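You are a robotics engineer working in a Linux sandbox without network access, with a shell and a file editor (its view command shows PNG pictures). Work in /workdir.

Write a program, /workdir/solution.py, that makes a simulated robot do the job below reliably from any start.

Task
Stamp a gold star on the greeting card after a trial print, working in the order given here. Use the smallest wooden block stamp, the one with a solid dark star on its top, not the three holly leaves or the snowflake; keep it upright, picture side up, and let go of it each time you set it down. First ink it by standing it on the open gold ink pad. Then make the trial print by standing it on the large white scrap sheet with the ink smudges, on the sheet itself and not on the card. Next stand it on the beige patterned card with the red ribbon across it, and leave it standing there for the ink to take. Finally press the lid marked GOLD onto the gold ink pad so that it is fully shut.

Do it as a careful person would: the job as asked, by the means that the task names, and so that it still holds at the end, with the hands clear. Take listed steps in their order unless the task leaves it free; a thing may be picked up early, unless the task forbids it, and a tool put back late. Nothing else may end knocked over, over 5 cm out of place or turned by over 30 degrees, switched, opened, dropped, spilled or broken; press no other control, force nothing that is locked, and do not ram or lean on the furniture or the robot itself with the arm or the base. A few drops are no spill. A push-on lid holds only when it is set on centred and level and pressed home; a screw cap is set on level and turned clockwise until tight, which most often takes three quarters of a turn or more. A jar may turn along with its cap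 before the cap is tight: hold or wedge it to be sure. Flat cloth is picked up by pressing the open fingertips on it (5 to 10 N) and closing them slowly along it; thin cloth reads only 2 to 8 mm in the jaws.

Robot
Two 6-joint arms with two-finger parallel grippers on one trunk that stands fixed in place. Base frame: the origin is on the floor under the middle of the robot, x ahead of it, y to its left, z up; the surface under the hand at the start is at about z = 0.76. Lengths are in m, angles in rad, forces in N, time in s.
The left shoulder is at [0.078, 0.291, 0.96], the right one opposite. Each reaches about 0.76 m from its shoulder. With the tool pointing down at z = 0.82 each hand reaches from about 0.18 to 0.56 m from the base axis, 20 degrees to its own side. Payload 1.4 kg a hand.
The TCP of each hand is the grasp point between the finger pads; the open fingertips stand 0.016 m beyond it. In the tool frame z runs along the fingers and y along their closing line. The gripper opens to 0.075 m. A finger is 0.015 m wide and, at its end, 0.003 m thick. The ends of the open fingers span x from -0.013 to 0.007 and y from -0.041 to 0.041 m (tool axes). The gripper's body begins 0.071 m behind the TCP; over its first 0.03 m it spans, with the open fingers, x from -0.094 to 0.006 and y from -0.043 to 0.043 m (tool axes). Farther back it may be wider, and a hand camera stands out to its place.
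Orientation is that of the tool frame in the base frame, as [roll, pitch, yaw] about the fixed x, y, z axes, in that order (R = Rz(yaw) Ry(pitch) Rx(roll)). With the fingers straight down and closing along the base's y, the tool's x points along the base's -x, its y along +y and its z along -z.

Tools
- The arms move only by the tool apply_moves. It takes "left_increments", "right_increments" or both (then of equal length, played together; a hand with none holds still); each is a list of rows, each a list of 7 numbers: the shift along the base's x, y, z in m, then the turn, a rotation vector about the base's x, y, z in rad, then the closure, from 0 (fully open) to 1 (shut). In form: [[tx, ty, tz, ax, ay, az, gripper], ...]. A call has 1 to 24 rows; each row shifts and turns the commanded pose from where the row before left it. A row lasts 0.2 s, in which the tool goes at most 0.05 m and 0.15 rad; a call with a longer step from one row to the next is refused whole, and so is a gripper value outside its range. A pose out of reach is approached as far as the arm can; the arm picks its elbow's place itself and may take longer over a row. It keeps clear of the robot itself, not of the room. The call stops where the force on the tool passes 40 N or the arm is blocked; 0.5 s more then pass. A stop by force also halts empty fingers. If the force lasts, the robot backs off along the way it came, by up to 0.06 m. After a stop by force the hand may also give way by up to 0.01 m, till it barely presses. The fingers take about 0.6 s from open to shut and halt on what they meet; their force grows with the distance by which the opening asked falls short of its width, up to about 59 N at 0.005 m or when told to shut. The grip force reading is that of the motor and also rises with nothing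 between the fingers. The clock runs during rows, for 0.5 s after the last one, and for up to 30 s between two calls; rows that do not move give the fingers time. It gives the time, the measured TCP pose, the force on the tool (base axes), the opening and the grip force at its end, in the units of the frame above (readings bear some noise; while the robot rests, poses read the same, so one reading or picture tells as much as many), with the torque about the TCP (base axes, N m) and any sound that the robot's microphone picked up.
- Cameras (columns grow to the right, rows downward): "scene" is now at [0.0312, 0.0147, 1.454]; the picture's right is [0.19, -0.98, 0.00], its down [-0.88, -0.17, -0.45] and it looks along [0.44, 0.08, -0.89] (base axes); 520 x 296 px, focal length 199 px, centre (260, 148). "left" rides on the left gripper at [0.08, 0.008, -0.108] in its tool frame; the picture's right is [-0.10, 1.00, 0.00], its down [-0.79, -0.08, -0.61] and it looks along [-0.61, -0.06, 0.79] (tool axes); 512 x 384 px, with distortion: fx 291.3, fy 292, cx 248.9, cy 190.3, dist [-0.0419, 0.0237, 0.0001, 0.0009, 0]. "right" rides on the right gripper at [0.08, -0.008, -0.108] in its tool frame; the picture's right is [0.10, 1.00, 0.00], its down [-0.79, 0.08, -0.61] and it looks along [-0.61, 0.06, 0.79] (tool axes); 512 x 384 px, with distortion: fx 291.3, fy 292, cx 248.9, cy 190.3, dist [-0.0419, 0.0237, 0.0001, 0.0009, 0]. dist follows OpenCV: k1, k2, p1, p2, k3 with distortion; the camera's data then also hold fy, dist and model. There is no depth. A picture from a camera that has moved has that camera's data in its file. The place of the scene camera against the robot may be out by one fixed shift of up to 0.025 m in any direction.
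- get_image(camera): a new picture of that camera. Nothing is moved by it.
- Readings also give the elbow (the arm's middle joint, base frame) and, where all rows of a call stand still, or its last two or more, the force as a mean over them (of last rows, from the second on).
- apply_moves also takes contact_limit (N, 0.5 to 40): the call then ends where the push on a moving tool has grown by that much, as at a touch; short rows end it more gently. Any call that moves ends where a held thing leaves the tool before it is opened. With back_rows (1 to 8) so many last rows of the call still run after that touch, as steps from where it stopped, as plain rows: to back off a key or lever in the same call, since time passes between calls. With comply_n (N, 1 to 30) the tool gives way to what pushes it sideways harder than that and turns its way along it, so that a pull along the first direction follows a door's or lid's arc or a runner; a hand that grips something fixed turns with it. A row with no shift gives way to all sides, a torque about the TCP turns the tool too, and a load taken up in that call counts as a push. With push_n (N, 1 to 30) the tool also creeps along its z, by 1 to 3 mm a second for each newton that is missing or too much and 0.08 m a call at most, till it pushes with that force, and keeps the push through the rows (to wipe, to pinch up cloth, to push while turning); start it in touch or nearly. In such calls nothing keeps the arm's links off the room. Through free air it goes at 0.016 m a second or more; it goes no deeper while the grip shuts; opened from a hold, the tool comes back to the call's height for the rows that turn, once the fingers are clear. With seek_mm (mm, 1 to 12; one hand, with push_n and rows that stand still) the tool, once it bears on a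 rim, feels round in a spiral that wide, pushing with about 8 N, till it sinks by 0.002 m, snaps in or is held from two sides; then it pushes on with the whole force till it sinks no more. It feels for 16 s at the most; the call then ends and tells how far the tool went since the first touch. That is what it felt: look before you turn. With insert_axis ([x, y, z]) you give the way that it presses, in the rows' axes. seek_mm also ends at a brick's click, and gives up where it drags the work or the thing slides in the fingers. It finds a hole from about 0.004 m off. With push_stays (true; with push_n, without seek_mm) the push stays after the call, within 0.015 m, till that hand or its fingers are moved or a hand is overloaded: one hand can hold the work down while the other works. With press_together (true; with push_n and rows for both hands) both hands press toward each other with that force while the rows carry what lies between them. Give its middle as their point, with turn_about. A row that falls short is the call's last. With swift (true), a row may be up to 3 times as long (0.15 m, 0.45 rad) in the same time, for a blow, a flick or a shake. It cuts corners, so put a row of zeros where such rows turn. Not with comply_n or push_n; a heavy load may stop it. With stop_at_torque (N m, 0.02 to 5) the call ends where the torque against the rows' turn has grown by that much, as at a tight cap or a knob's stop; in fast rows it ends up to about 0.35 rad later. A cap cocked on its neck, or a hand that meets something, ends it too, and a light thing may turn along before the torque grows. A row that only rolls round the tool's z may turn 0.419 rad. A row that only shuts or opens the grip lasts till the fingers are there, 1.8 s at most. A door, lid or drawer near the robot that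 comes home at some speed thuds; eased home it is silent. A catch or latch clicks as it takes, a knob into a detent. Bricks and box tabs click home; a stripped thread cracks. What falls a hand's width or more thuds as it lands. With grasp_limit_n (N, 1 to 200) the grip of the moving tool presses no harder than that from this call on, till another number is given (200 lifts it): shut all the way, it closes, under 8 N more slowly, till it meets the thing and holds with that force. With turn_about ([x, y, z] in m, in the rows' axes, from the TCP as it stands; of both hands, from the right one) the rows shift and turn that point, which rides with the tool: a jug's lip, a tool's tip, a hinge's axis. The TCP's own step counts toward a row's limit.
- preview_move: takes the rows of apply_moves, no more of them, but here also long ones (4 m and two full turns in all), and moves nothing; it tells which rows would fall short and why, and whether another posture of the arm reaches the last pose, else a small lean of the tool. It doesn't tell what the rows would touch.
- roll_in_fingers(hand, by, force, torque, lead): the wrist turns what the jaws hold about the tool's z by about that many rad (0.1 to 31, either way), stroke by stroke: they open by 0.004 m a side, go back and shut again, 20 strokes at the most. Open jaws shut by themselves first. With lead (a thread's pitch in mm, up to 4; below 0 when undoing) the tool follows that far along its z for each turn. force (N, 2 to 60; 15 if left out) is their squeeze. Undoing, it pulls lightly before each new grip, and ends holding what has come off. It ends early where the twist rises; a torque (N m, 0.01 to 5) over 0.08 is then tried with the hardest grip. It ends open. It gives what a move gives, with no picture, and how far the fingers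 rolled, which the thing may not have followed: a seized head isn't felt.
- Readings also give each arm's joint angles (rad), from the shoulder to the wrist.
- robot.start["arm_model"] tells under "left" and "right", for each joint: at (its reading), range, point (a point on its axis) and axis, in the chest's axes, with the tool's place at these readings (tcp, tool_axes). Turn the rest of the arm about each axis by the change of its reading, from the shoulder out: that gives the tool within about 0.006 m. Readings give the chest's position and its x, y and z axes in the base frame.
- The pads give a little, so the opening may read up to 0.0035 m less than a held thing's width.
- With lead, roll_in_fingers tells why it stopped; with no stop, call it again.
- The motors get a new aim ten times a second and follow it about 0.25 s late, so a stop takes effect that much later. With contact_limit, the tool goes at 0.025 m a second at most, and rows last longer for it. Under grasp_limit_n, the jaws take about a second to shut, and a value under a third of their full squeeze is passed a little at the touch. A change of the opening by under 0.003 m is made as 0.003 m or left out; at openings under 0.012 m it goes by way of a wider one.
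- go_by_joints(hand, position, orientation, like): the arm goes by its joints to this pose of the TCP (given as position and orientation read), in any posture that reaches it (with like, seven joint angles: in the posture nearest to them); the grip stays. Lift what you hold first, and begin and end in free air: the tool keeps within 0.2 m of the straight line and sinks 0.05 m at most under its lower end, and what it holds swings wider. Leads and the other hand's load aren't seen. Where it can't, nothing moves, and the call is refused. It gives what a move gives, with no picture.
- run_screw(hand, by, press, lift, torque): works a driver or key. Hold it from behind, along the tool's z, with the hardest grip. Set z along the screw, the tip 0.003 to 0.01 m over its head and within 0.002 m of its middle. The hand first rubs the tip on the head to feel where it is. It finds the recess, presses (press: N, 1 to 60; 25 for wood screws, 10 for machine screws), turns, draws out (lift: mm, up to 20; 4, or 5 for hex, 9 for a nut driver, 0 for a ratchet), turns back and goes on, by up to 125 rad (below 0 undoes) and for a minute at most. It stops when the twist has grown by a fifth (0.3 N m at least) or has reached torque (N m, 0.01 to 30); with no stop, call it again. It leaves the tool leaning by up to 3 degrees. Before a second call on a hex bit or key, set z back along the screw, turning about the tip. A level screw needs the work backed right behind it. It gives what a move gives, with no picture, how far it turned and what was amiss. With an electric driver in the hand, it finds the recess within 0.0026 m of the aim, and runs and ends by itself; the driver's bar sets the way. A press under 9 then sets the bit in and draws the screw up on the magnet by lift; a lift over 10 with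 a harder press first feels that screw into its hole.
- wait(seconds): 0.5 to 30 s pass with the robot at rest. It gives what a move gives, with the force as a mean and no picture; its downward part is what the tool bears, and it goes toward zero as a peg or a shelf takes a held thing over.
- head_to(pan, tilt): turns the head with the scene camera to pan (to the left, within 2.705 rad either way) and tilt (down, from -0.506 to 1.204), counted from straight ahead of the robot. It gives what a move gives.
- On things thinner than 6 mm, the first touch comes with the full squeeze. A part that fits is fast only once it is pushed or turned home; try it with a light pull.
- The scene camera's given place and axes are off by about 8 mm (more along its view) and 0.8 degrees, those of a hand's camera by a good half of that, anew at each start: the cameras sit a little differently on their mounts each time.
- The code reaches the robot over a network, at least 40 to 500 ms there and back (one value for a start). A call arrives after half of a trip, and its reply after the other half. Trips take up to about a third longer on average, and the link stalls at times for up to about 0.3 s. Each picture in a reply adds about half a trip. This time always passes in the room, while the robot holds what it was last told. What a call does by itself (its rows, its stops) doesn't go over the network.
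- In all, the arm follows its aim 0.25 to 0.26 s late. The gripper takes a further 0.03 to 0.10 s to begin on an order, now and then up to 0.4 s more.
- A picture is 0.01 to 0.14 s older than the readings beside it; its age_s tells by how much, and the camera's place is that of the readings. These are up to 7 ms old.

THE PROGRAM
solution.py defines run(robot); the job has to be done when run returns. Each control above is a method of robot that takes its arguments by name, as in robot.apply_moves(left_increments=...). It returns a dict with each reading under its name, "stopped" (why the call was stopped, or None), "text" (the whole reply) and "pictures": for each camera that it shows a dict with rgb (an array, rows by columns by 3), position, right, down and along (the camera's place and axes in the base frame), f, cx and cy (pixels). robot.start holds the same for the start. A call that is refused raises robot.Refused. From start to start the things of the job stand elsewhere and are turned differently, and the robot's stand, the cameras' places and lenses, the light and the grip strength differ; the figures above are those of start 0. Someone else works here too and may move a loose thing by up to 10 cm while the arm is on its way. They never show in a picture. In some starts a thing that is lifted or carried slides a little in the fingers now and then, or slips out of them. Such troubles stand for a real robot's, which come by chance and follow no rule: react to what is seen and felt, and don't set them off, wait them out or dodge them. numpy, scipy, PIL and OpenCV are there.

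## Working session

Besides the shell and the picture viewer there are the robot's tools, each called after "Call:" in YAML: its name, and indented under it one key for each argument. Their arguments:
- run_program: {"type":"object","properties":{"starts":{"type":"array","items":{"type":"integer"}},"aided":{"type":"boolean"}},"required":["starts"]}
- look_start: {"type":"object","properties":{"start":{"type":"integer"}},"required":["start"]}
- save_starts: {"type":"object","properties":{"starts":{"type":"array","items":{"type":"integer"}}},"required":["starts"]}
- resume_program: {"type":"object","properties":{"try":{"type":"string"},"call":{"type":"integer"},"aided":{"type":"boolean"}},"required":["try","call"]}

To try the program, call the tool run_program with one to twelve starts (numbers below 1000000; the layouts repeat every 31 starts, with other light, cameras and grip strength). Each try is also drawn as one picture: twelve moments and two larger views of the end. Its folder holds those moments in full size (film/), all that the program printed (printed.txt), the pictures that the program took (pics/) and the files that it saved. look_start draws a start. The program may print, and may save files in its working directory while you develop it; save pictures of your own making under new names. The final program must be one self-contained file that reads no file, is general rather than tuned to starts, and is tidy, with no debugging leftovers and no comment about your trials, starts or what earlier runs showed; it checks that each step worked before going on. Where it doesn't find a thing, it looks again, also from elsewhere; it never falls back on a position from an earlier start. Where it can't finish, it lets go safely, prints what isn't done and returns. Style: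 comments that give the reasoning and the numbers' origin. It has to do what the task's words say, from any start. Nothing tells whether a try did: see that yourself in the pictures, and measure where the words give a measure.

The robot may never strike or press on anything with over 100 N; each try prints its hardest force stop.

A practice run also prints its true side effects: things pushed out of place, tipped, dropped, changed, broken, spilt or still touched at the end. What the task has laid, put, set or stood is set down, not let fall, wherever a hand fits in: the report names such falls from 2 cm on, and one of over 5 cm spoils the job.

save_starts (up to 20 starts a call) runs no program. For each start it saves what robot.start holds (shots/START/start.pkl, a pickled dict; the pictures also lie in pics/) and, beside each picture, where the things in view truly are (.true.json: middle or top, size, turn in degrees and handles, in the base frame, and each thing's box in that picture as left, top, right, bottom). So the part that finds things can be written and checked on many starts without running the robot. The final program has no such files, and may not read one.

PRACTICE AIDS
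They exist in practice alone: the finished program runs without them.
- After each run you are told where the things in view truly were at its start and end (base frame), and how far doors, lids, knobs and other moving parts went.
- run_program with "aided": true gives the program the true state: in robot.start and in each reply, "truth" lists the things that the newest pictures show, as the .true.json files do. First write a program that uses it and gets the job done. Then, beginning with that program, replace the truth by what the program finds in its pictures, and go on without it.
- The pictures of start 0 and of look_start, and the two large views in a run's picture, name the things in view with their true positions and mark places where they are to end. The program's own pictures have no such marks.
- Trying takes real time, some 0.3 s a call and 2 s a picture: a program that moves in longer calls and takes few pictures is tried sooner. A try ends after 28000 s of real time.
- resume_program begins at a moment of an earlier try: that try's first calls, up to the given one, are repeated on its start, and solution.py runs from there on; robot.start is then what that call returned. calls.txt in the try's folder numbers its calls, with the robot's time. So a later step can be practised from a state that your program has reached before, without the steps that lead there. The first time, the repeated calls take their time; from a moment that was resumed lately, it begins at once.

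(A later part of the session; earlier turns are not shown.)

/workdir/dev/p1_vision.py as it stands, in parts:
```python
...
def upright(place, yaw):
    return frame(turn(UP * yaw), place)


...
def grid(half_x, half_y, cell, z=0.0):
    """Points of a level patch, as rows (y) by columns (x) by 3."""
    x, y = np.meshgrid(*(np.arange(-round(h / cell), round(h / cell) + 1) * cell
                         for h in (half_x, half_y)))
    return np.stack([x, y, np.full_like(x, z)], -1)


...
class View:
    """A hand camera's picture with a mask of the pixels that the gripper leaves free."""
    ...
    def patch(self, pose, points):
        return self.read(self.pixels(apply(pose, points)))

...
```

```bash
cd /workdir && ls -la . dev runs | head -80 && cat dev/p1_vision.py
```

```text
.:
total 40
drwxr-xr-x  8 agent agent 4096 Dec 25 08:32 .
drwxr-xr-x 22 root  root  4096 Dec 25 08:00 ..
drwxr-xr-x  2 agent agent 4096 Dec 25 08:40 dev
drwxr-xr-x  2 agent agent 4096 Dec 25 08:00 pics
drwxr-xr-x 12 agent agent 4096 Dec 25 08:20 runs
drwxr-xr-x 33 agent agent 4096 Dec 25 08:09 shots
-rw-r--r--  1 agent agent 3649 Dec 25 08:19 solution.py
drwxr-xr-x  3 agent agent 4096 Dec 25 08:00 start0
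drwxr-xr-x  2 agent agent 4096 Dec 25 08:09 view

dev:
total 85344
drwxr-xr-x 2 agent agent     4096 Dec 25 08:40 .
drwxr-xr-x 8 agent agent     4096 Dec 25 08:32 ..
-rw-r--r-- 1 agent agent  1573093 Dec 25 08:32 fingers.pkl
-rw-r--r-- 1 agent agent     1365 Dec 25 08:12 kin.py
-rw-r--r-- 1 agent agent      736 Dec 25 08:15 mont.py
-rw-r--r-- 1 agent agent    20459 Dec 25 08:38 p1_vision.py
-rw-r--r-- 1 agent agent 85763722 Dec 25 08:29 set1.pkl
-rw-r--r-- 1 agent agent     1334 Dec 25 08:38 t_mount.py
-rw-r--r-- 1 agent agent     2559 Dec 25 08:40 t_things.py
-rw-r--r-- 1 agent agent     3502 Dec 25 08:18 v0.py

runs:
total 48
drwxr-xr-x 12 agent agent 4096 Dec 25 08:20 .
drwxr-xr-x  8 agent agent 4096 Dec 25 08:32 ..
drwxr-xr-x  3 agent agent 4096 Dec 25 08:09 003_start3
drwxr-xr-x  4 agent agent 4096 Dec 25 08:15 004_start3
drwxr-xr-x  4 agent agent 4096 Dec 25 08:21 005_start0
drwxr-xr-x  4 agent agent 4096 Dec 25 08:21 005_start1
drwxr-xr-x  4 agent agent 4096 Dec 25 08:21 005_start15
drwxr-xr-x  4 agent agent 4096 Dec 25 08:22 005_start19
drwxr-xr-x  4 agent agent 4096 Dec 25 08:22 005_start2
drwxr-xr-x  4 agent agent 4096 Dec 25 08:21 005_start4
drwxr-xr-x  4 agent agent 4096 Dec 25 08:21 005_start5
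drwxr-xr-x  4 agent agent 4096 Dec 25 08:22 005_start8
"""Ink the star stamp, make a trial print, stamp the card and shut the gold ink pad.

The arms' readings are off by millimetres and degrees, so all fine work is done relative to
the hand cameras: each thing is a small model of known size that is fitted to a picture, which
gives its place and also how the hand truly stands over the table. Every step starts from a
fresh look and ends with one. Lengths are in m and angles in rad unless a name says otherwise.
"""
import cv2
import numpy as np
from scipy.spatial.transform import Rotation

TABLE_Z = 0.76  # from the task; the cameras measure the hand's height over it anew
UP = np.array([0.0, 0.0, 1.0])
inv = np.linalg.inv


# ---------------------------------------------------------------- frames

def turn(vector):
    return cv2.Rodrigues(np.array(vector, float))[0]


def turn_of(matrix):
    return Rotation.from_matrix(matrix).as_rotvec()


def frame(matrix=np.eye(3), place=(0, 0, 0)):
    pose = np.eye(4)
    pose[:3, :3], pose[:3, 3] = matrix, place
    return pose


def shift(x, y, z):
    return frame(place=(x, y, z))


def upright(place, yaw):
    return frame(turn(UP * yaw), place)


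def apply(pose, points):
    return np.asarray(points) @ pose[:3, :3].T + pose[:3, 3]


def wrap(angle, period=2 * np.pi):
    return (angle + period / 2) % period - period / 2


def yaw_of(pose):
    return np.arctan2(pose[1, 0] - pose[0, 1], pose[0, 0] + pose[1, 1])


def apart(a, b):
    """Level distance between two poses."""
    return np.linalg.norm(a[:2, 3] - b[:2, 3])


def grid(half_x, half_y, cell, z=0.0):
    """Points of a level patch, as rows (y) by columns (x) by 3."""
    x, y = np.meshgrid(*(np.arange(-round(h / cell), round(h / cell) + 1) * cell
                         for h in (half_x, half_y)))
    return np.stack([x, y, np.full_like(x, z)], -1)


# ---------------------------------------------------------------- pictures

RED, GREEN, BLUE = np.eye(3, dtype=np.float32)

# One open finger in the tool frame (x, y, z). The tip is as the task gives it, the rest is
# read off the hand pictures. First its outline near the tip, then the corners of its root.
FINGER_OUTLINE = np.array([[0.007, 0.0445, -0.0115], [0.007, 0.0403, 0.0157],
                           [0.007, 0.0375, 0.0157], [-0.004, 0.0375, 0.0157],
                           [-0.013, 0.0375, 0.0045]])
FINGER_ROOT = np.array([[0.007, 0.061, -0.036], [0.007, 0.064, -0.066], [-0.047, 0.0375, -0.04]])
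MIRROR = np.array([1, -1, 1])
FULL_OPENING = 0.075


class View:
    """A hand camera's picture with a mask of the pixels that the gripper leaves free."""

    def __init__(self, picture):
        self.rgb = cv2.GaussianBlur(picture["rgb"].astype(np.float32), (0, 0), 0.6)
        self.focal = np.array([picture["f"], picture["fy"]])
        self.centre = np.array([picture["cx"], picture["cy"]])
        self.dist = picture["dist"]
        self.free = np.zeros(self.rgb.shape[:2], np.float32)
        self.free[2:280, 2:-2] = 1  # the gripper's body fills the rows below

    def pixels(self, points):
        """Project points given in the camera's frame; the lens model is good to 55 degrees."""
        ray = np.clip(points[..., :2] / np.maximum(points[..., 2:], 1e-3), -1.5, 1.5)
        r2 = (ray ** 2).sum(-1, keepdims=True)
        k1, k2, p1, p2 = self.dist[:4]
        tangential = 2 * ray[..., :1] * ray[..., 1:] * [p1, p2] + (r2 + 2 * ray ** 2) * [p2, p1]
        return self.centre + self.focal * (ray * (1 + k1 * r2 + k2 * r2 ** 2) + tangential)

    def read(self, pixels):
        """Colours at these pixels, and whether each is in plain view."""
        pixels = pixels.astype(np.float32)
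        return (cv2.remap(self.rgb, pixels, None, cv2.INTER_CUBIC),
                cv2.remap(self.free, pixels, None, cv2.INTER_NEAREST) > 0)

    def patch(self, pose, points):
        return self.read(self.pixels(apply(pose, points)))

    def hide(self, points):
        hull = cv2.convexHull(np.round(self.pixels(points)).astype(np.int32))
        cv2.fillConvexPoly(self.free, hull, 0)
        cv2.polylines(self.free, [hull], True, 0, 4)

    def hide_fingers(self, mount, opening):
        finger = np.vstack([FINGER_OUTLINE, FINGER_ROOT]) - [0, (FULL_OPENING - opening) / 2, 0]
        for side in (finger, finger * MIRROR):
            self.hide(apply(inv(mount), side))


# ---------------------------------------------------------------- fitting a model to a picture

def improve(pose, misfit, prior, scale, steps):
    """Gauss-Newton steps on a pose; misfits well over `scale` count less (Cauchy weights)."""
    nudges = [frame(turn(d[3:]), d[:3]) for d in np.eye(6) * 1e-4]
    for _ in range(steps):
        weight = 1 / np.sqrt(1 + (misfit(pose) / scale) ** 2)
        here, *nudged = (np.r_[misfit(p) * weight, prior(p)]
                         for p in [pose] + [pose @ nudge for nudge in nudges])
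        slopes = (np.array(nudged) - here).T / 1e-4
        # The damping keeps a direction that the picture leaves open from running away.
        damping = np.diag([1 / 0.02] * 3 + [1 / 0.3] * 3) ** 2
        step = -np.linalg.solve(slopes.T @ slopes + damping, slopes.T @ here)
        pose = pose @ frame(turn(step[3:]), step[:3])
    return pose


def edge(start, end, colour, spacing=0.0025, margin=0.003):
    """Rows of (point, direction, colour) along a straight edge. The picture is higher in
    `colour` on the edge's left, as seen from the camera."""
    start, end = np.array(start, float), np.array(end, float)
    length = np.linalg.norm(end - start)
    along = np.linspace(margin, length - margin, max(2, int(length / spacing)))[:, None]
    direction = (end - start) / length
    return np.hstack([start + along * direction, np.tile(np.r_[direction, colour], (len(along), 1))])


def sides(half_x, half_y, z, x=0.0):
    """A level rectangle's sides as (start, end), anticlockwise from above."""
    corners = np.array([[x + half_x, -half_y, z], [x + half_x, half_y, z],
                        [x - half_x, half_y, z], [x - half_x, -half_y, z]])
    return [corners[[i, (i + 1) % 4]] for i in range(4)]


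def slant(side, eye):
    """Tangent of the angle under which the eye sees the wall under a side; below 0, hidden."""
    outward = np.cross(side[1] - side[0], UP)
    sight = eye - side[0]
    return sight @ outward / np.linalg.norm(outward) / sight[2]


def fit_edges(view, pose, edges, prior, reaches):
    """Move a model (pose in the camera's frame) onto the picture's edges, searching `reaches`
    pixels to either side in turn. Gives the pose, the share of the edges in view that were
    met within a pixel, and the share that is in view."""
    for reach in reaches:
        rows = edges(inv(pose)[:3, 3])
        points, colours = rows[:, :3], rows[:, 6:]
        at = view.pixels(apply(pose, points))
        along = view.pixels(apply(pose, points + 1e-4 * rows[:, 3:6])) - at
        along /= np.linalg.norm(along, axis=1, keepdims=True) + 1e-12
        left = np.c_[along[:, 1], -along[:, 0]]
        offsets = np.arange(-reach - 1, reach + 1.1, 0.5)
        line = at[:, None] + offsets[:, None] * left[:, None]
        rgb, free = zip(*(view.read(line + k * along[:, None]) for k in (-1.3, 0, 1.3)))
        profile = np.einsum("nkc,nc->nk", np.mean(rgb, 0), colours)
        free = np.all(free, 0)
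        rise = (profile[:, 2:] - profile[:, :-2]) * (free[:, 2:] & free[:, :-2])
        seen = free[:, np.abs(offsets) <= 2].all(1)
        best = np.argmax(rise[:, 1:-1], 1) + 1
        before, peak, after = (rise[np.arange(len(best)), best + k] for k in (-1, 0, 1))
        fraction = 0.5 * (before - after) / np.minimum(before - 2 * peak + after, -1e-6)
        target = at + left * (offsets[best + 1] + 0.5 * np.clip(fraction, -1, 1))[:, None]
        # A rise of 4 grey levels a pixel stands clear of the cameras' grain.
        found = seen & (peak > 4) & (peak >= np.maximum(before, after))

        def misfit(p):
            return ((view.pixels(apply(p, points)) - target) * left).sum(1) * found

        pose = improve(pose, misfit, prior, max(0.5, reach / 4), 3)
    met = found & (np.abs(misfit(pose)) < 1)
    return pose, met.sum() / max(seen.sum(), 1), seen.mean()


def standardised(values):
    return (values - values.mean()) / (values.std() + 1e-6)


def likeness(a, b):
    return float(np.mean(standardised(a) * standardised(b))) if len(a) > 20 else 0.0


def within(points, half_x, half_y, x=0.0, y=0.0):
    return (np.abs(points[..., 0] - x) < half_x) & (np.abs(points[..., 1] - y) < half_y)


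def tint(rgb, white):
    """Saturation and hue of a colour against a white in the same light. The hue is 0 for red,
    about 0.4 for brown and 0.7 for gold; glare pales a colour but leaves its hue."""
    red, green, blue = np.median(rgb, 0) / np.maximum(np.median(white, 0), 1)
    return (red - blue) / max(red, 1e-3), (green - blue) / max(red - blue, 1e-3)


# ---------------------------------------------------------------- the things

class Thing:
    """A box-like thing. Its frame has the origin in the middle of its foot, z up. Sizes are the
    things' own; the artwork on them was measured in pictures rectified to their tops."""
    cell = 0.002       # grain of the coarse search
    rim = 0.008        # width of the surroundings that belong to its look
    period = np.pi     # turn after which the drawing repeats
    colour = BLUE      # blue parts white from gold, wood and the table best

    def __init__(self):
        self.pose = None  # where it was last seen, in the base frame

    def corners(self):
        return np.array([[x * self.half[0], y * self.half[1], z * self.height]
                         for x in (-1, 1) for y in (-1, 1) for z in (0, 1)])

    def covers(self, place, margin=0.0):
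        return self.pose is not None and within(apply(inv(self.pose), place),
                                                self.half[0] + margin, self.half[1] + margin)

    def guesses(self, view, camera, foot):
        """Likely poses, best first: the picture is laid flat onto the plane of the thing's top
        and its drawing is correlated with that in steps of 9 degrees."""
        ahead = camera[:3, 2] * [1, 1, 0]
        over = camera[2, 3] - foot - self.height
        middle = camera[:3, 3] - over * UP + 0.7 * over * ahead / np.linalg.norm(ahead)
        span = 1.1 * over + self.half[0]
        plane = grid(span, span, self.cell) + middle
        rgb, free = view.patch(inv(camera), plane)
        free = free.astype(np.float32)
        image = (rgb @ self.colour - 100) * free
        reach = np.hypot(*self.half) + self.rim
        window = grid(reach, reach, self.cell)
        best, best_yaw = np.full(free.shape, -1.0), np.zeros(free.shape)

        def summed(values, kernel):
            return cv2.filter2D(values, -1, kernel.astype(np.float32), borderType=cv2.BORDER_CONSTANT)

        for yaw in np.arange(0, self.period - 0.01, np.radians(9)):
            points = window @ turn(UP * yaw)
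            mask = within(points, self.half[0] + self.rim, self.half[1] + self.rim)
            drawn = cv2.GaussianBlur(self.drawing(points), (0, 0), 1.0) * mask
            count = summed(free, mask) + 1e-3
            image_sum, drawn_sum = summed(image, mask), summed(free, drawn)
            spread = (np.maximum(summed(image ** 2, mask) - image_sum ** 2 / count, 9 * count)
                      * np.maximum(summed(free, drawn ** 2) - drawn_sum ** 2 / count, 1e-3 * count))
            score = (summed(image, drawn) - image_sum * drawn_sum / count) / np.sqrt(spread)
            score[count < 0.6 * mask.sum()] = -1
            best_yaw[score > best] = yaw
            best = np.maximum(best, score)
        for _ in range(4):
            row, column = np.unravel_index(np.argmax(best), best.shape)
            if best[row, column] < 0.45:
                return
            yield upright([*plane[row, column, :2], foot], best_yaw[row, column])
            cv2.circle(best, (int(column), int(row)), int(min(self.half) / self.cell), -1, -1)

    def fit(self, view, pose, prior):
        """The pose that the picture gives near this one, or None if it isn't this thing."""
        pose, met, seen = fit_edges(view, pose, self.edges, prior, (14, 9, 6, 4, 2.5, 2))
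        self.quality = (met, seen)
        if met < 0.7 or seen < 0.45:
            return None
        points = grid(*self.half, 0.001, self.height)
        rgb, free = view.patch(pose, points)
        return pose if self.shows(points[free], rgb[free]) else None


class Lid(Thing):
    name = "the GOLD lid"
    half, height = (0.048, 0.034), 0.012
    period = 2 * np.pi
    band = (0.011, 0.028, -0.031)  # half sizes and middle of the label's gold band
    dot = 0.006                    # radius of the white dot in that band

    def from_dot(self, points):
        return np.hypot(points[..., 0] - self.band[2], points[..., 1])

    def drawing(self, points):
        gold = within(points, *self.band) & (self.from_dot(points) > self.dot)
        lettering = within(points, 0.026, 0.006, 0.011, 0.0055)
        return np.select([gold, lettering, within(points, *self.half)], [0.1, 0.6, 1.0], 0.3)

    def edges(self, eye):
        rows = [edge(*side, -BLUE) for side in sides(*self.band[:2], self.height, self.band[2])]
        # Where a grey wall shows beside the top, neither of its two edges is dependable.
        rows += [edge(*side, BLUE) for side in sides(*self.half, self.height) if slant(side, eye) < 0.03]
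        for angle in np.linspace(0, 2 * np.pi, 12, endpoint=False):
            c, s = np.cos(angle), np.sin(angle)
            rows.append([[self.band[2] + self.dot * c, self.dot * s, self.height, -s, c, 0, *BLUE]])
        return np.vstack(rows)

    def shows(self, points, rgb):
        """The RED and BROWN lids bear the same label: the band's hue tells them apart."""
        gold = within(points, 0.009, 0.026, self.band[2]) & (self.from_dot(points) > 0.008)
        white = self.from_dot(points) < 0.004
        if gold.sum() < 100 or white.sum() < 10:
            return False
        saturation, hue = tint(rgb[gold], rgb[white])
        self.quality += (saturation, hue)
        return saturation > 0.06 and 0.54 < hue < 0.95


class Pad(Thing):
    name = "the gold ink pad"
    half, height = (0.048, 0.034), 0.0155
    ledge, lip = 0.007, 0.012   # heights of the base, where the lid seats, and of the lip inside it
    sponge = (0.040, 0.026)

    def drawing(self, points):
        return np.select([within(points, *self.sponge), within(points, *self.half)], [0.0, 1.0], 0.3)

    def edges(self, eye):
        """Outlines of the sponge and the white base: a wall's foot if it is seen, else its top."""
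        rows = []
        for inner, outer in zip(sides(*self.sponge, self.height - 0.0004), sides(*self.half, self.ledge)):
            if slant(inner, eye) > 0:
                inner[:, 2] = self.lip
            if slant(outer, eye) > 0:
                outer[:, 2] = 0.0005
            # Seen flatter than this, the sponge hides all but a hair of the white behind it.
            if slant(inner, eye) > -0.65:
                rows += [edge(*inner, RED * 0.6 - BLUE * 1.2), edge(*outer, BLUE, 0.004, 0.005)]
        return np.vstack(rows)

    def shows(self, points, rgb):
        """A gold sponge all over, unlike the blue and green pads."""
        ink = within(points, 0.036, 0.022)
        rim = ~within(points, 0.042, 0.028)
        if ink.sum() < 300 or rim.sum() < 100:
            return False
        blue = rgb[rim] @ BLUE
        saturation, hue = tint(rgb[ink], rgb[rim][blue >= np.median(blue)])
        self.quality += (saturation, hue)
        return saturation > 0.2 and 0.4 < hue < 0.95


class Card(Thing):
    name = "the card"
    half, height = (0.059, 0.061), 0.001
    colour = RED - GREEN  # only its ribbon is red
    ribbon = 0.0095       # half width; it runs along x through the middle

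    def drawing(self, points):
        return within(points, self.half[0], self.ribbon).astype(float)

    def edges(self, eye):
        return np.vstack([edge(*side, -BLUE, 0.004) for side in sides(*self.half, self.height)])

    def shows(self, points, rgb):
        score = likeness(rgb @ self.colour, self.drawing(points))
        self.quality += (score,)
        return score > 0.6


class Stamp(Thing):
    name = "the star stamp"
    half, height = (0.016, 0.016), 0.024
    cell, rim = 0.001, -0.003  # only the picture on it looks the same on any ground
    period = 2 * np.pi / 5
    colour = RED
    star_y = -0.001            # the star's middle lies this far off the block's

    def drawing(self, points):
        """A solid star with an outline round it, on pale paper."""
        x, y = points[..., 0], points[..., 1] - self.star_y
        angle = np.abs(wrap(np.arctan2(x, y), 2 * np.pi / 5))
        # The radius of the points of the star on whose edge this place lies.
        size = np.hypot(x, y) * (np.cos(angle) + 2.42 * np.sin(angle))
        return 1.0 - ((size < 0.0082) | ((size > 0.0108) & (size < 0.0133)))

    def edges(self, eye):
        return np.vstack([edge(*side, RED, 0.002, 0.002) for side in sides(*self.half, self.height)])

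    def squareness(self, view, pose):
        """How plainly the block's square outline shows in this pose, on any ground."""
        rows = self.edges(None)
        outward = np.cross(rows[:, 3:6], UP)
        rgb, free = view.patch(pose, rows[:, None, :3] + outward[:, None] * [[-0.0035], [-0.001], [0.0012]])
        steps = np.diff(np.log(np.maximum(rgb, 1) + 10), axis=1)
        return np.mean(np.minimum(np.linalg.norm(steps, axis=2), 0.35).sum(1)[free.all(1)])

    def fit(self, view, pose, prior):
        """The star is too fine for edges, so its picture is matched as a whole, coarse to fine."""
        cell = 0.0004
        points = grid(0.013, 0.013, cell, self.height)
        pixel = np.linalg.norm(pose[:3, 3]) / view.focal[0]
        sharp = self.drawing(points)

        def match(pose, blur):
            free = view.patch(pose, points)[1]
            if free.mean() < 0.7:
                return pose, 0.0

            def detail(image, sigma):
                # Taking out the wide blur takes out shadows.
                image = np.where(free, image, image[free].mean())
                return standardised((cv2.GaussianBlur(image, (0, 0), sigma / cell)
                                     - cv2.GaussianBlur(image, (0, 0), 0.005 / cell))[free])

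            drawn = detail(sharp, np.hypot(blur, 0.95 * pixel))

            def misfit(p):
                return (detail(view.patch(p, points)[0] @ self.colour, blur) - drawn) * cell / pixel

            pose = improve(pose, misfit, prior, 2 * cell / pixel, 4)
            return pose, 1 - np.mean((misfit(pose) * pixel / cell) ** 2) / 2

        for blur in (0.002, 0.001, 0.0002):
            pose, score = match(pose, blur)
        self.quality = (score,)
        if score < 0.75:
            return None
        # The star fits five ways; the block's outline tells which is meant.
        star = shift(0, self.star_y, 0)
        ways = [pose @ star @ upright((0, 0, 0), k * self.period) @ inv(star) for k in range(5)]
        self.ways = [self.squareness(view, way) for way in ways]
        pose, score = match(max(ways, key=lambda way: self.squareness(view, way)), 0.0002)
        self.quality = (score,)
        return pose if score > 0.85 else None


def find_mount(views, nominal):
    """The camera's true place on the gripper (it is some mm and half a degree off the given
    one), from the outlines of the open fingertips. The fingers are dark in every picture, so
    the brightest of several pictures shows them against a light ground. None if they don't show."""
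    view = views[0]
    view.rgb = np.max([v.rgb for v in views], 0)
    darker = -np.ones(3) / 3
    outlines = (FINGER_OUTLINE, (FINGER_OUTLINE * MIRROR)[::-1])
    rows = np.vstack([edge(a, b, darker, 0.0007, 0.0007)
                      for outline in outlines for a, b in zip(outline, outline[1:])])

    def prior(pose):
        off = inv(nominal) @ inv(pose)
        return np.r_[off[:3, 3] / 0.005, turn_of(off[:3, :3]) / 0.003]

    fits = [fit_edges(view, shift(x, y, 0) @ inv(nominal), lambda eye: rows, prior, (14, 8, 4, 2, 2))
            for x in (-0.004, 0, 0.004) for y in (-0.004, 0, 0.004)]
    pose, met, _ = max(fits, key=lambda fit: fit[1])
    find_mount.met = met
    return inv(pose) if met > 0.7 else None
```

```bash
cd /workdir && cat dev/kin.py && cat dev/t_things.py && cat /tmp/body.py 2>/dev/null | head -120
```

```text
import numpy as np
from scipy.spatial.transform import Rotation as Rot
def rv(v): return Rot.from_rotvec(v).as_matrix()
class Arm:
    def __init__(s,m,chest):
        s.at=np.array(m['at']); s.rng=np.array(m['range']); s.pt=np.array(m['point'])+chest; s.ax=np.array(m['axis'])
        s.tcp=np.array(m['tcp'])+chest; s.R0=Rot.from_matrix(np.array(m['tool_axes']).T).as_matrix()
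        s.idx=[0,1,3,4,5,6]
    def fk(s,q):
        R=np.eye(3); t=np.zeros(3); P=[];A=[]
        for i in s.idx:
            a=s.ax[i]/np.linalg.norm(s.ax[i])
            P.append(R@s.pt[i]+t);A.append(R@a)
            Ri=rv(a*(q[i]-s.at[i]))
            t=t+R@(s.pt[i]-Ri@s.pt[i]); R=R@Ri
        return R@s.tcp+t, R@s.R0, np.array(P), np.array(A)
    def ik(s,p,R,q0=None):
        q=np.array(s.at if q0 is None else q0,float)
        lo=s.rng[:,0].copy(); lo[3]=0.26
        for it in range(60):
            pp,RR,P,A=s.fk(q)
            e=np.r_[p-pp,0.3*Rot.from_matrix(R@RR.T).as_rotvec()]
            if np.linalg.norm(e)<1e-4: break
            J=np.vstack([np.cross(A,pp-P).T,0.3*A.T])
            dq=np.linalg.solve(J.T@J+1e-4*np.eye(6),J.T@e)
            dq*=min(1,0.4/np.abs(dq).max())
            q[s.idx]+=dq; q=np.clip(q,lo,s.rng[:,1])
        return q,np.linalg.norm(e)
def tool(heading,lean=0):
    R=np.diag([-1.,1,-1])
    return rv([0,0,heading])@rv([0,-lean,0])@R
import sys,pickle,time; sys.path.insert(0,'dev')
from p1_vision import *
from t_mount import nominal
cv2.setNumThreads(1)
np.set_printoptions(precision=1,suppress=True,linewidth=170)
O=pickle.load(open('dev/set1.pkl','rb'))
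def tpose(t): return upright([*t['centre'][:2],0.76],np.radians(t['yaw']))
def mkprior(camera,foot,st,sz):
    def prior(p):
        return np.r_[(p[:3,2]-camera[2,:3])/st,(inv(p)[2,3]-(camera[2,3]-foot))/sz]
    return prior
K={'lid':(Lid,'gold ink pad lid'),'pad':(Pad,'gold ink pad'),'card':(Card,'acetate card front'),'stamp':(Stamp,'star stamp')}
for key in sys.argv[1].split(','):
  cls,name=K[key];E=[];t0=time.time();n=0
  for s,L in O.items():
    mounts={}
    for h in['right','left']:
        os_=[o for o in L if o['h']==h];N=nominal(dict(os_[0]['r'],pictures={h:os_[0]['pic']}),h)
        mounts[h]=find_mount([View(os_[0]['pic'])],N)
    for k,o in enumerate(L):
        p=o['pic'];v=View(p);v.hide_fingers(mounts[o['h']],0.075)
        cam=frame(Rotation.from_matrix(np.c_[p['right'],p['down'],p['along']]).as_matrix(),p['position'])
        th=cls();good=o['sc']>180 and o['sc']>0.7*o['n']
        Tt=(o['Tc'] if good else inv(cam))@tpose(o['T'][name])
        vis=v.patch(Tt,grid(*th.half,0.002,th.height))[1].mean();dist=np.linalg.norm(Tt[:3,3])
        res=None;Q=[];n+=1
        for g in th.guesses(v,cam,0.76):
            th.quality=()
            res=th.fit(v,inv(cam)@g,mkprior(cam,0.76,0.07,0.015));Q.append(np.round(th.quality,2).tolist())
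            if res is not None: break
        if res is None:
            if vis>0.8 and dist<0.4: print(key,s,k,'MISS vis %.2f d %.2f'%(vis,dist),Q)
            continue
        D=inv(Tt)@res;w=np.degrees(turn_of(D[:3,:3]@turn(UP*-round(yaw_of(D)/(np.pi/2 if key=='stamp' else np.pi))*(np.pi/2 if key=='stamp' else np.pi))))
        e=np.r_[D[:3,3]*1000,w]
        if np.abs(e[:3]).max()>(5 if dist<0.25 else 12) or np.abs(w).max()>(2 if dist<0.25 else 4): 
            if good or np.abs(e[:3]).max()>30: print(key,s,k,'ERR vis %.2f d %.2f'%(vis,dist),e,Q[-1],np.round(getattr(th,'ways',[]),2).tolist())
        if good: E.append(np.r_[dist,vis,e,th.quality])
  E=np.array(E);np.set_printoptions(precision=2)
  for nm,m in[('near',E[:,0]<0.25),('far',E[:,0]>=0.25)]:
    if m.any(): print(key,nm,m.sum(),'median',np.median(E[m,2:8],0),'mad',1.48*np.median(np.abs(E[m,2:8]-np.median(E[m,2:8],0)),0),'q',np.percentile(E[m,8:],[0,10,100],axis=0).T.tolist().__repr__()[:0],np.percentile(E[m,8:],[0,10,100],axis=0).T.round(2).tolist())
  print('s/pic',(time.time()-t0)/n)
import pickle
LOG=[]
class H:
    def __init__(s,robot,name):
        s.robot=robot;s.n=name;r=robot.start
        s.p=np.array(r[name+'_position']);s.R=Rot.from_euler('xyz',r[name+'_orientation']).as_matrix();s.g=0
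        s.arm=Arm(r['arm_model'][name],np.array(r['chest position']))
    def go(s,p,R,g=None,step=0.04,**kw):
        p=np.array(p,float)
        if g is not None: s.g=g
        d=p-s.p;w=Rot.from_matrix(R@s.R.T).as_rotvec()
        n=int(max(1,np.ceil(np.linalg.norm(d)/step),np.ceil(np.linalg.norm(w)/0.14)))
        r=s.robot.apply_moves(**{s.n+'_increments':[[*(d/n),*(w/n),s.g]]*n},**kw)
        s.p=p;s.R=R
        if r['stopped']: print('STOP',r['stopped'])
        LOG.append(dict(r,cmd=(p,R),hand=s.n))
        return r
    def look(s):
        r=s.robot.get_image(camera=s.n);LOG.append(r);return r
    def view(s,p,h,leans=(0,10,20,30)):
        for lean in leans:
            R=tool(h,np.radians(lean));q,e=s.arm.ik(np.array(p),R)
            if e<1e-3 and q[3]>0.55 and abs(q[6])<2:
                s.go(p,R);s.look();return
def run(robot):
    T={t['name']:t for t in robot.start['truth']}
    LOG.append(robot.start)
    R=H(robot,'right');L=H(robot,'left')
    L.go([0.25,0.33,0.99],L.R); L.look()
    R.go([0.28,R.p[1],0.99],R.R)
    sh=np.array(T['scrap card sheet']['centre'][:2])
    pad=np.array(T['gold ink pad']['centre'][:2]);lid=sh+[-0.034,-0.216];st=np.array(T['star stamp']['centre'][:2]);card=sh+[0,0.035]
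    R.view([0.30,-0.15,0.97],0,(-10,0))
    R.view([0.40,-0.12,0.95],0,(0,10))
    R.view([0.33,0.02,0.95],0.5,(0,10))
    rng=np.random.default_rng(int(robot.start['pictures']['scene']['f']*10))
    h=rng.uniform(-0.6,1.2)
    R.view([*st,0.87],h);R.view([*st,0.83],h)
    h=np.radians((T['gold ink pad']['yaw']+60)%180-60)
    R.view([*pad,0.88],0.3);R.view([*pad,0.86],h);R.view([*pad,0.82],h)
    R.view([*lid,0.87],np.pi/2);R.view([*lid,0.82],np.pi/2)
    R.view([*(sh+[-0.055,-0.09]),0.84],0.6)
    R.go([0.28,-0.25,0.98],tool(0));R.look()
    L.view([*(sh+[-0.055,-0.09]),0.90],-0.4)
    L.view([*(sh+[-0.055,-0.09]),0.83],rng.uniform(-1.2,0.5))
    L.view([*card,0.90],0);L.view([*card,0.83],rng.uniform(-1.2,0.5))
    L.view([*lid,0.87],-np.pi/2)
    L.go([0.25,0.33,0.99],tool(0))
    pickle.dump(LOG,open('log.pkl','wb'))
```

View /workdir/start0/pics/000_scene.png

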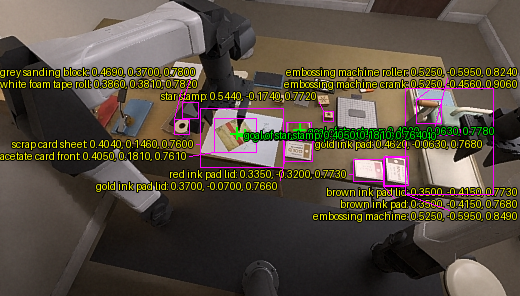

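```bash
cd /workdir && cat dev/t_mount.py && cat dev/mont.py && python3 - <<'E'
import pickle,cv2,numpy as np
O=pickle.load(open('dev/set1.pkl','rb'))
ims=[]
for s,k in [(0,7),(1,8),(2,6),(4,5),(5,10),(8,1)]:
    ims.append(O[s][k]['pic']['rgb'])
M=np.vstack([np.hstack(ims[:3]),np.hstack(ims[3:])])
cv2.imwrite('view/a.png',M[...,::-1])
print({k:(v if k!='rgb' else 0) for k,v in O[0][7]['pic'].items()})
print([ (t) for t in O[0][7]['T'].values()][:4]); print(list(O[0][7]['T']))
print(O[0][7]['r']['text'])
E
```

```text
import sys,pickle,time; sys.path.insert(0,'dev')
from p1_vision import *
np.set_printoptions(precision=2,suppress=True,linewidth=170)
def nominal(d,h):
    p=d['pictures'][h];T=frame(Rotation.from_euler('xyz',d[h+'_orientation']).as_matrix(),d[h+'_position'])
    return inv(T)@frame(Rotation.from_matrix(np.c_[p['right'],p['down'],p['along']]).as_matrix(),p['position'])
if __name__=='__main__':
  ims=[];A=[]
  for s in range(31):
    d=pickle.load(open(f'shots/{s}/start.pkl','rb'));o=[]
    for h in['right','left']:
        N=nominal(d,h);v=View(d['pictures'][h]);t=time.time();M=find_mount([v],N)
        o.append((float(round(find_mount.met,2)),None if M is None else (M[:3,3]-N[:3,3])*1000))
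        if M is not None: A.append((M[:3,3]-N[:3,3])*1000)
        if M is not None and s<4:
            im=cv2.resize(np.clip(v.rgb[120:220,130:370,::-1]*1.5,0,255).astype(np.uint8),None,fx=4,fy=4,interpolation=cv2.INTER_CUBIC)
            for f in(FINGER_OUTLINE,FINGER_OUTLINE*MIRROR):
                cv2.polylines(im,[np.round(((v.pixels(apply(inv(M),f))-[130,120]+.5)*4-.5)).astype(np.int32)],False,(0,255,0))
            ims.append(im)
    print(s,o)
  print(np.mean(A,0),np.std(A,0),time.time()-t)
  if len(ims)%2: ims.append(ims[0])
  cv2.imwrite('view/a.png',np.vstack([np.hstack(ims[i:i+2]) for i in range(0,len(ims),2)]))
import sys,cv2,numpy as np,os
def mont(files,name,cols=3,sc=1.0,crop=None):
    ims=[]
    for f in files:
        im=cv2.imread(f)
        if crop: im=im[crop[1]:crop[3],crop[0]:crop[2]]
        im=cv2.resize(im,None,fx=sc,fy=sc,interpolation=cv2.INTER_CUBIC)
        cv2.putText(im,os.path.basename(f)[:-4],(5,18),0,0.55,(0,255,0),1)
        ims.append(im)
    h=max(i.shape[0] for i in ims);w=max(i.shape[1] for i in ims)
    ims=[cv2.copyMakeBorder(i,0,h-i.shape[0],0,w-i.shape[1],0) for i in ims]
    while len(ims)%cols: ims.append(ims[0]*0)
    cv2.imwrite(name,np.vstack([np.hstack(ims[i:i+cols]) for i in range(0,len(ims),cols)]))
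if __name__=='__main__':
    mont(sys.argv[4:],sys.argv[1],int(sys.argv[2]),float(sys.argv[3]))
{'position': array([ 0.4807, -0.1398,  0.9719]), 'right': array([-0.9784, -0.2061, -0.0132]), 'down': array([-0.1698,  0.7664,  0.6195]), 'along': array([-0.1175,  0.6084, -0.7849]), 'f': 291.3, 'cx': 248.9, 'cy': 190.3, 'fy': 292.0, 'dist': array([-0.0419,  0.0237,  0.0001,  0.0009,  0.    ]), 'model': 'radial', 'age_s': 0.026, 'rgb': 0}
[{'name': 'star stamp', 'centre': [0.544, -0.174, 0.772], 'size': [0.032, 0.032, 0.024], 'yaw': -86.0, 'tilt': 0, 'foot_top_z': [0.76, 0.784]}, {'name': 'gold ink pad', 'centre': [0.462, -0.063, 0.768], 'size': [0.096, 0.068, 0.016], 'yaw': 97.0, 'tilt': 0, 'foot_top_z': [0.76, 0.775]}, {'name': 'scrap card sheet', 'centre': [0.404, 0.146, 0.76], 'size': [0.279, 0.216, 0.0], 'yaw': 88.0, 'tilt': 0, 'foot_top_z': [0.76, 0.76]}, {'name': 'acetate card front', 'centre': [0.405, 0.181, 0.761], 'size': [0.118, 0.122, 0.001], 'yaw': 43.0, 'tilt': 0, 'foot_top_z': [0.76, 0.761]}]
['star stamp', 'gold ink pad', 'scrap card sheet', 'acetate card front', 'brown ink pad lid', 'brown ink pad', 'embossing machine crank', 'embossing machine roller', 'embossing machine', 'red ink pad lid', 'red ink pad', 'navy eraser block', 'white foam tape roll', 'gold ink pad lid', 'gold border sticker', 'grey sanding block', 'clear plastic tray', 'black foam stamping mat', 'seal press lever', 'stamping platform lid', 'snowflake stamp', 'square stamp block', 'greeting cling stamp', 'stamping platform', 'holly stamp', 'gem sticker sheet', 'green ink pad lid', 'felt ink blender', 'green ink pad', 'eraser', 'pearl sticker sheet', 'silver gem sticker', 'red pearl sticker']
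t: 18.6
left_position: [0.2539, 0.3303, 0.993]
left_orientation: [3.129, 0.003, -3.14]
left_ft_force: [3.3, 0.0, 1.7]
left_ft_torque: [0.02, -0.04, 0.06]
left_width: 0.075
left_gripper_force: 0.1
left_joint angles: [-0.119, -0.126, 0.0, 1.892, 1.372, 1.581, -0.117]
left_elbow: [0.0469, 0.298, 1.2221]
right_position: [0.465, -0.0601, 0.8644]
right_orientation: [-3.13, 0.01, -1.459]
right_ft_force: [2.0, 1.1, 1.1]
right_ft_torque: [0.05, 0.05, -0.03]
right_width: 0.075
right_gripper_force: 0.0
right_joint angles: [0.616, 0.948, 0.0, 0.897, 1.281, 1.567, -1.066]
right_elbow: [0.2509, -0.1651, 1.1139]
right joints allow a turn about the tool's z of: [3.142, -0.873]
chest position: [-0.0001, -0.0001, 0.96]
chest axes: [[1.0, 0.0, 0.0], [0.0, 1.0, 0.0], [0.0, 0.0, 1.0]]
head pan, tilt: [0.188, 1.107]
```

View /workdir/view/a.png

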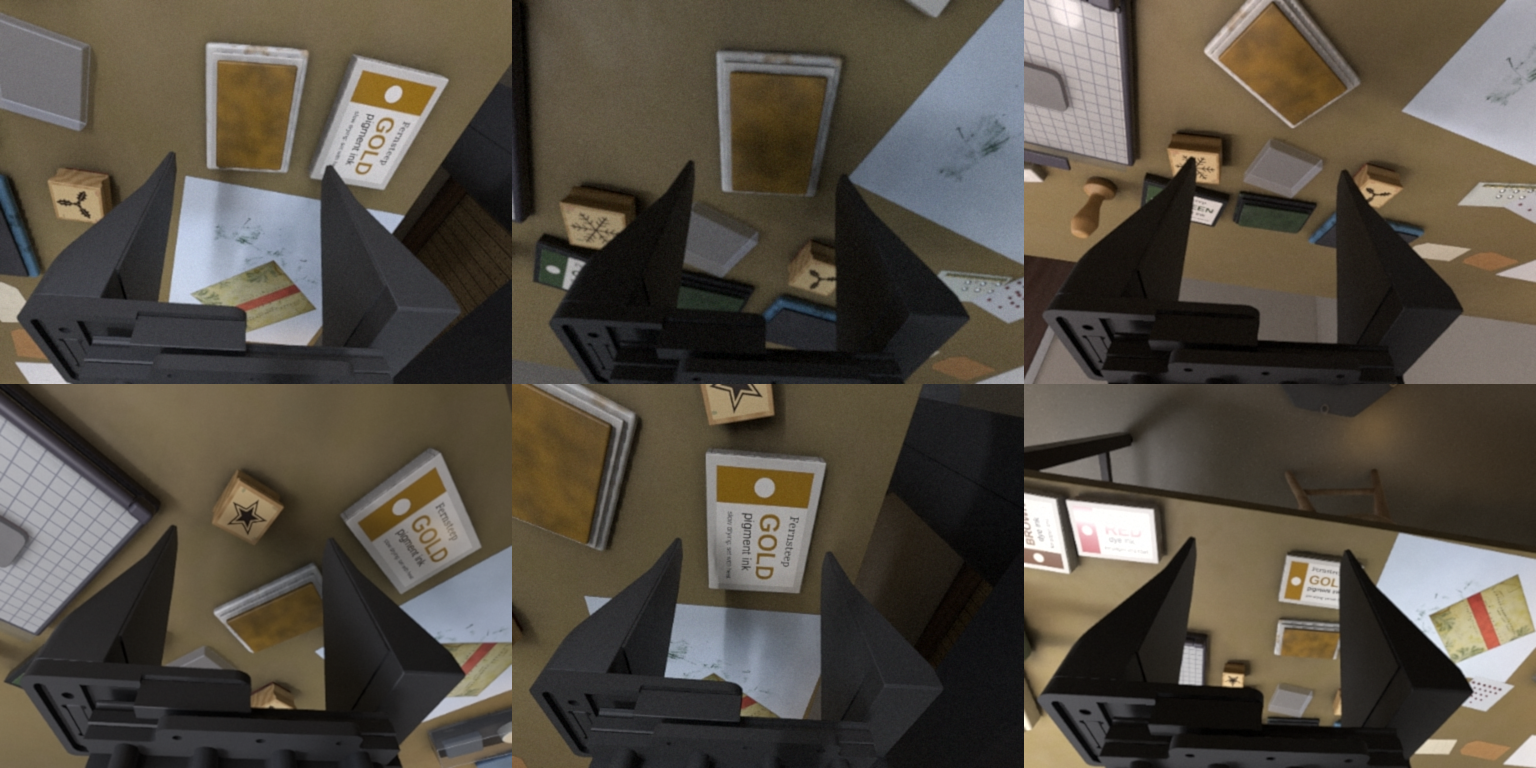

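```bash
cd /workdir && cat > dev/t_star.py <<'E'
import sys,pickle,time; sys.path.insert(0,'dev')
from p1_vision import *
O=pickle.load(open('dev/set1.pkl','rb'))
def tpose(t): return upright([*t['centre'][:2],0.76],np.radians(t['yaw']))
ims=[]
for s,L in O.items():
    for k in (5,):
        o=L[k];good=o['sc']>180 and o['sc']>0.7*o['n']
        v=View(o['pic']);T=o['Tc']@tpose(o['T']['star stamp'])
        im,fr=v.patch(T,grid(0.02,0.02,0.0001,0.024)[::-1])
        im=np.clip(im/np.percentile(im,98)*255,0,255).astype(np.uint8)[...,::-1].copy()
        cv2.rectangle(im,(40,40),(360,360),(0,255,0),1)
        cv2.putText(im,'%d %s'%(s,good),(5,20),0,0.6,(0,255,0))
        ims.append(im)
cv2.imwrite('view/a.png',np.vstack([np.hstack(ims[:4]),np.hstack(ims[4:8])]))
E
python3 dev/t_star.py
```

```text
(no output)
```

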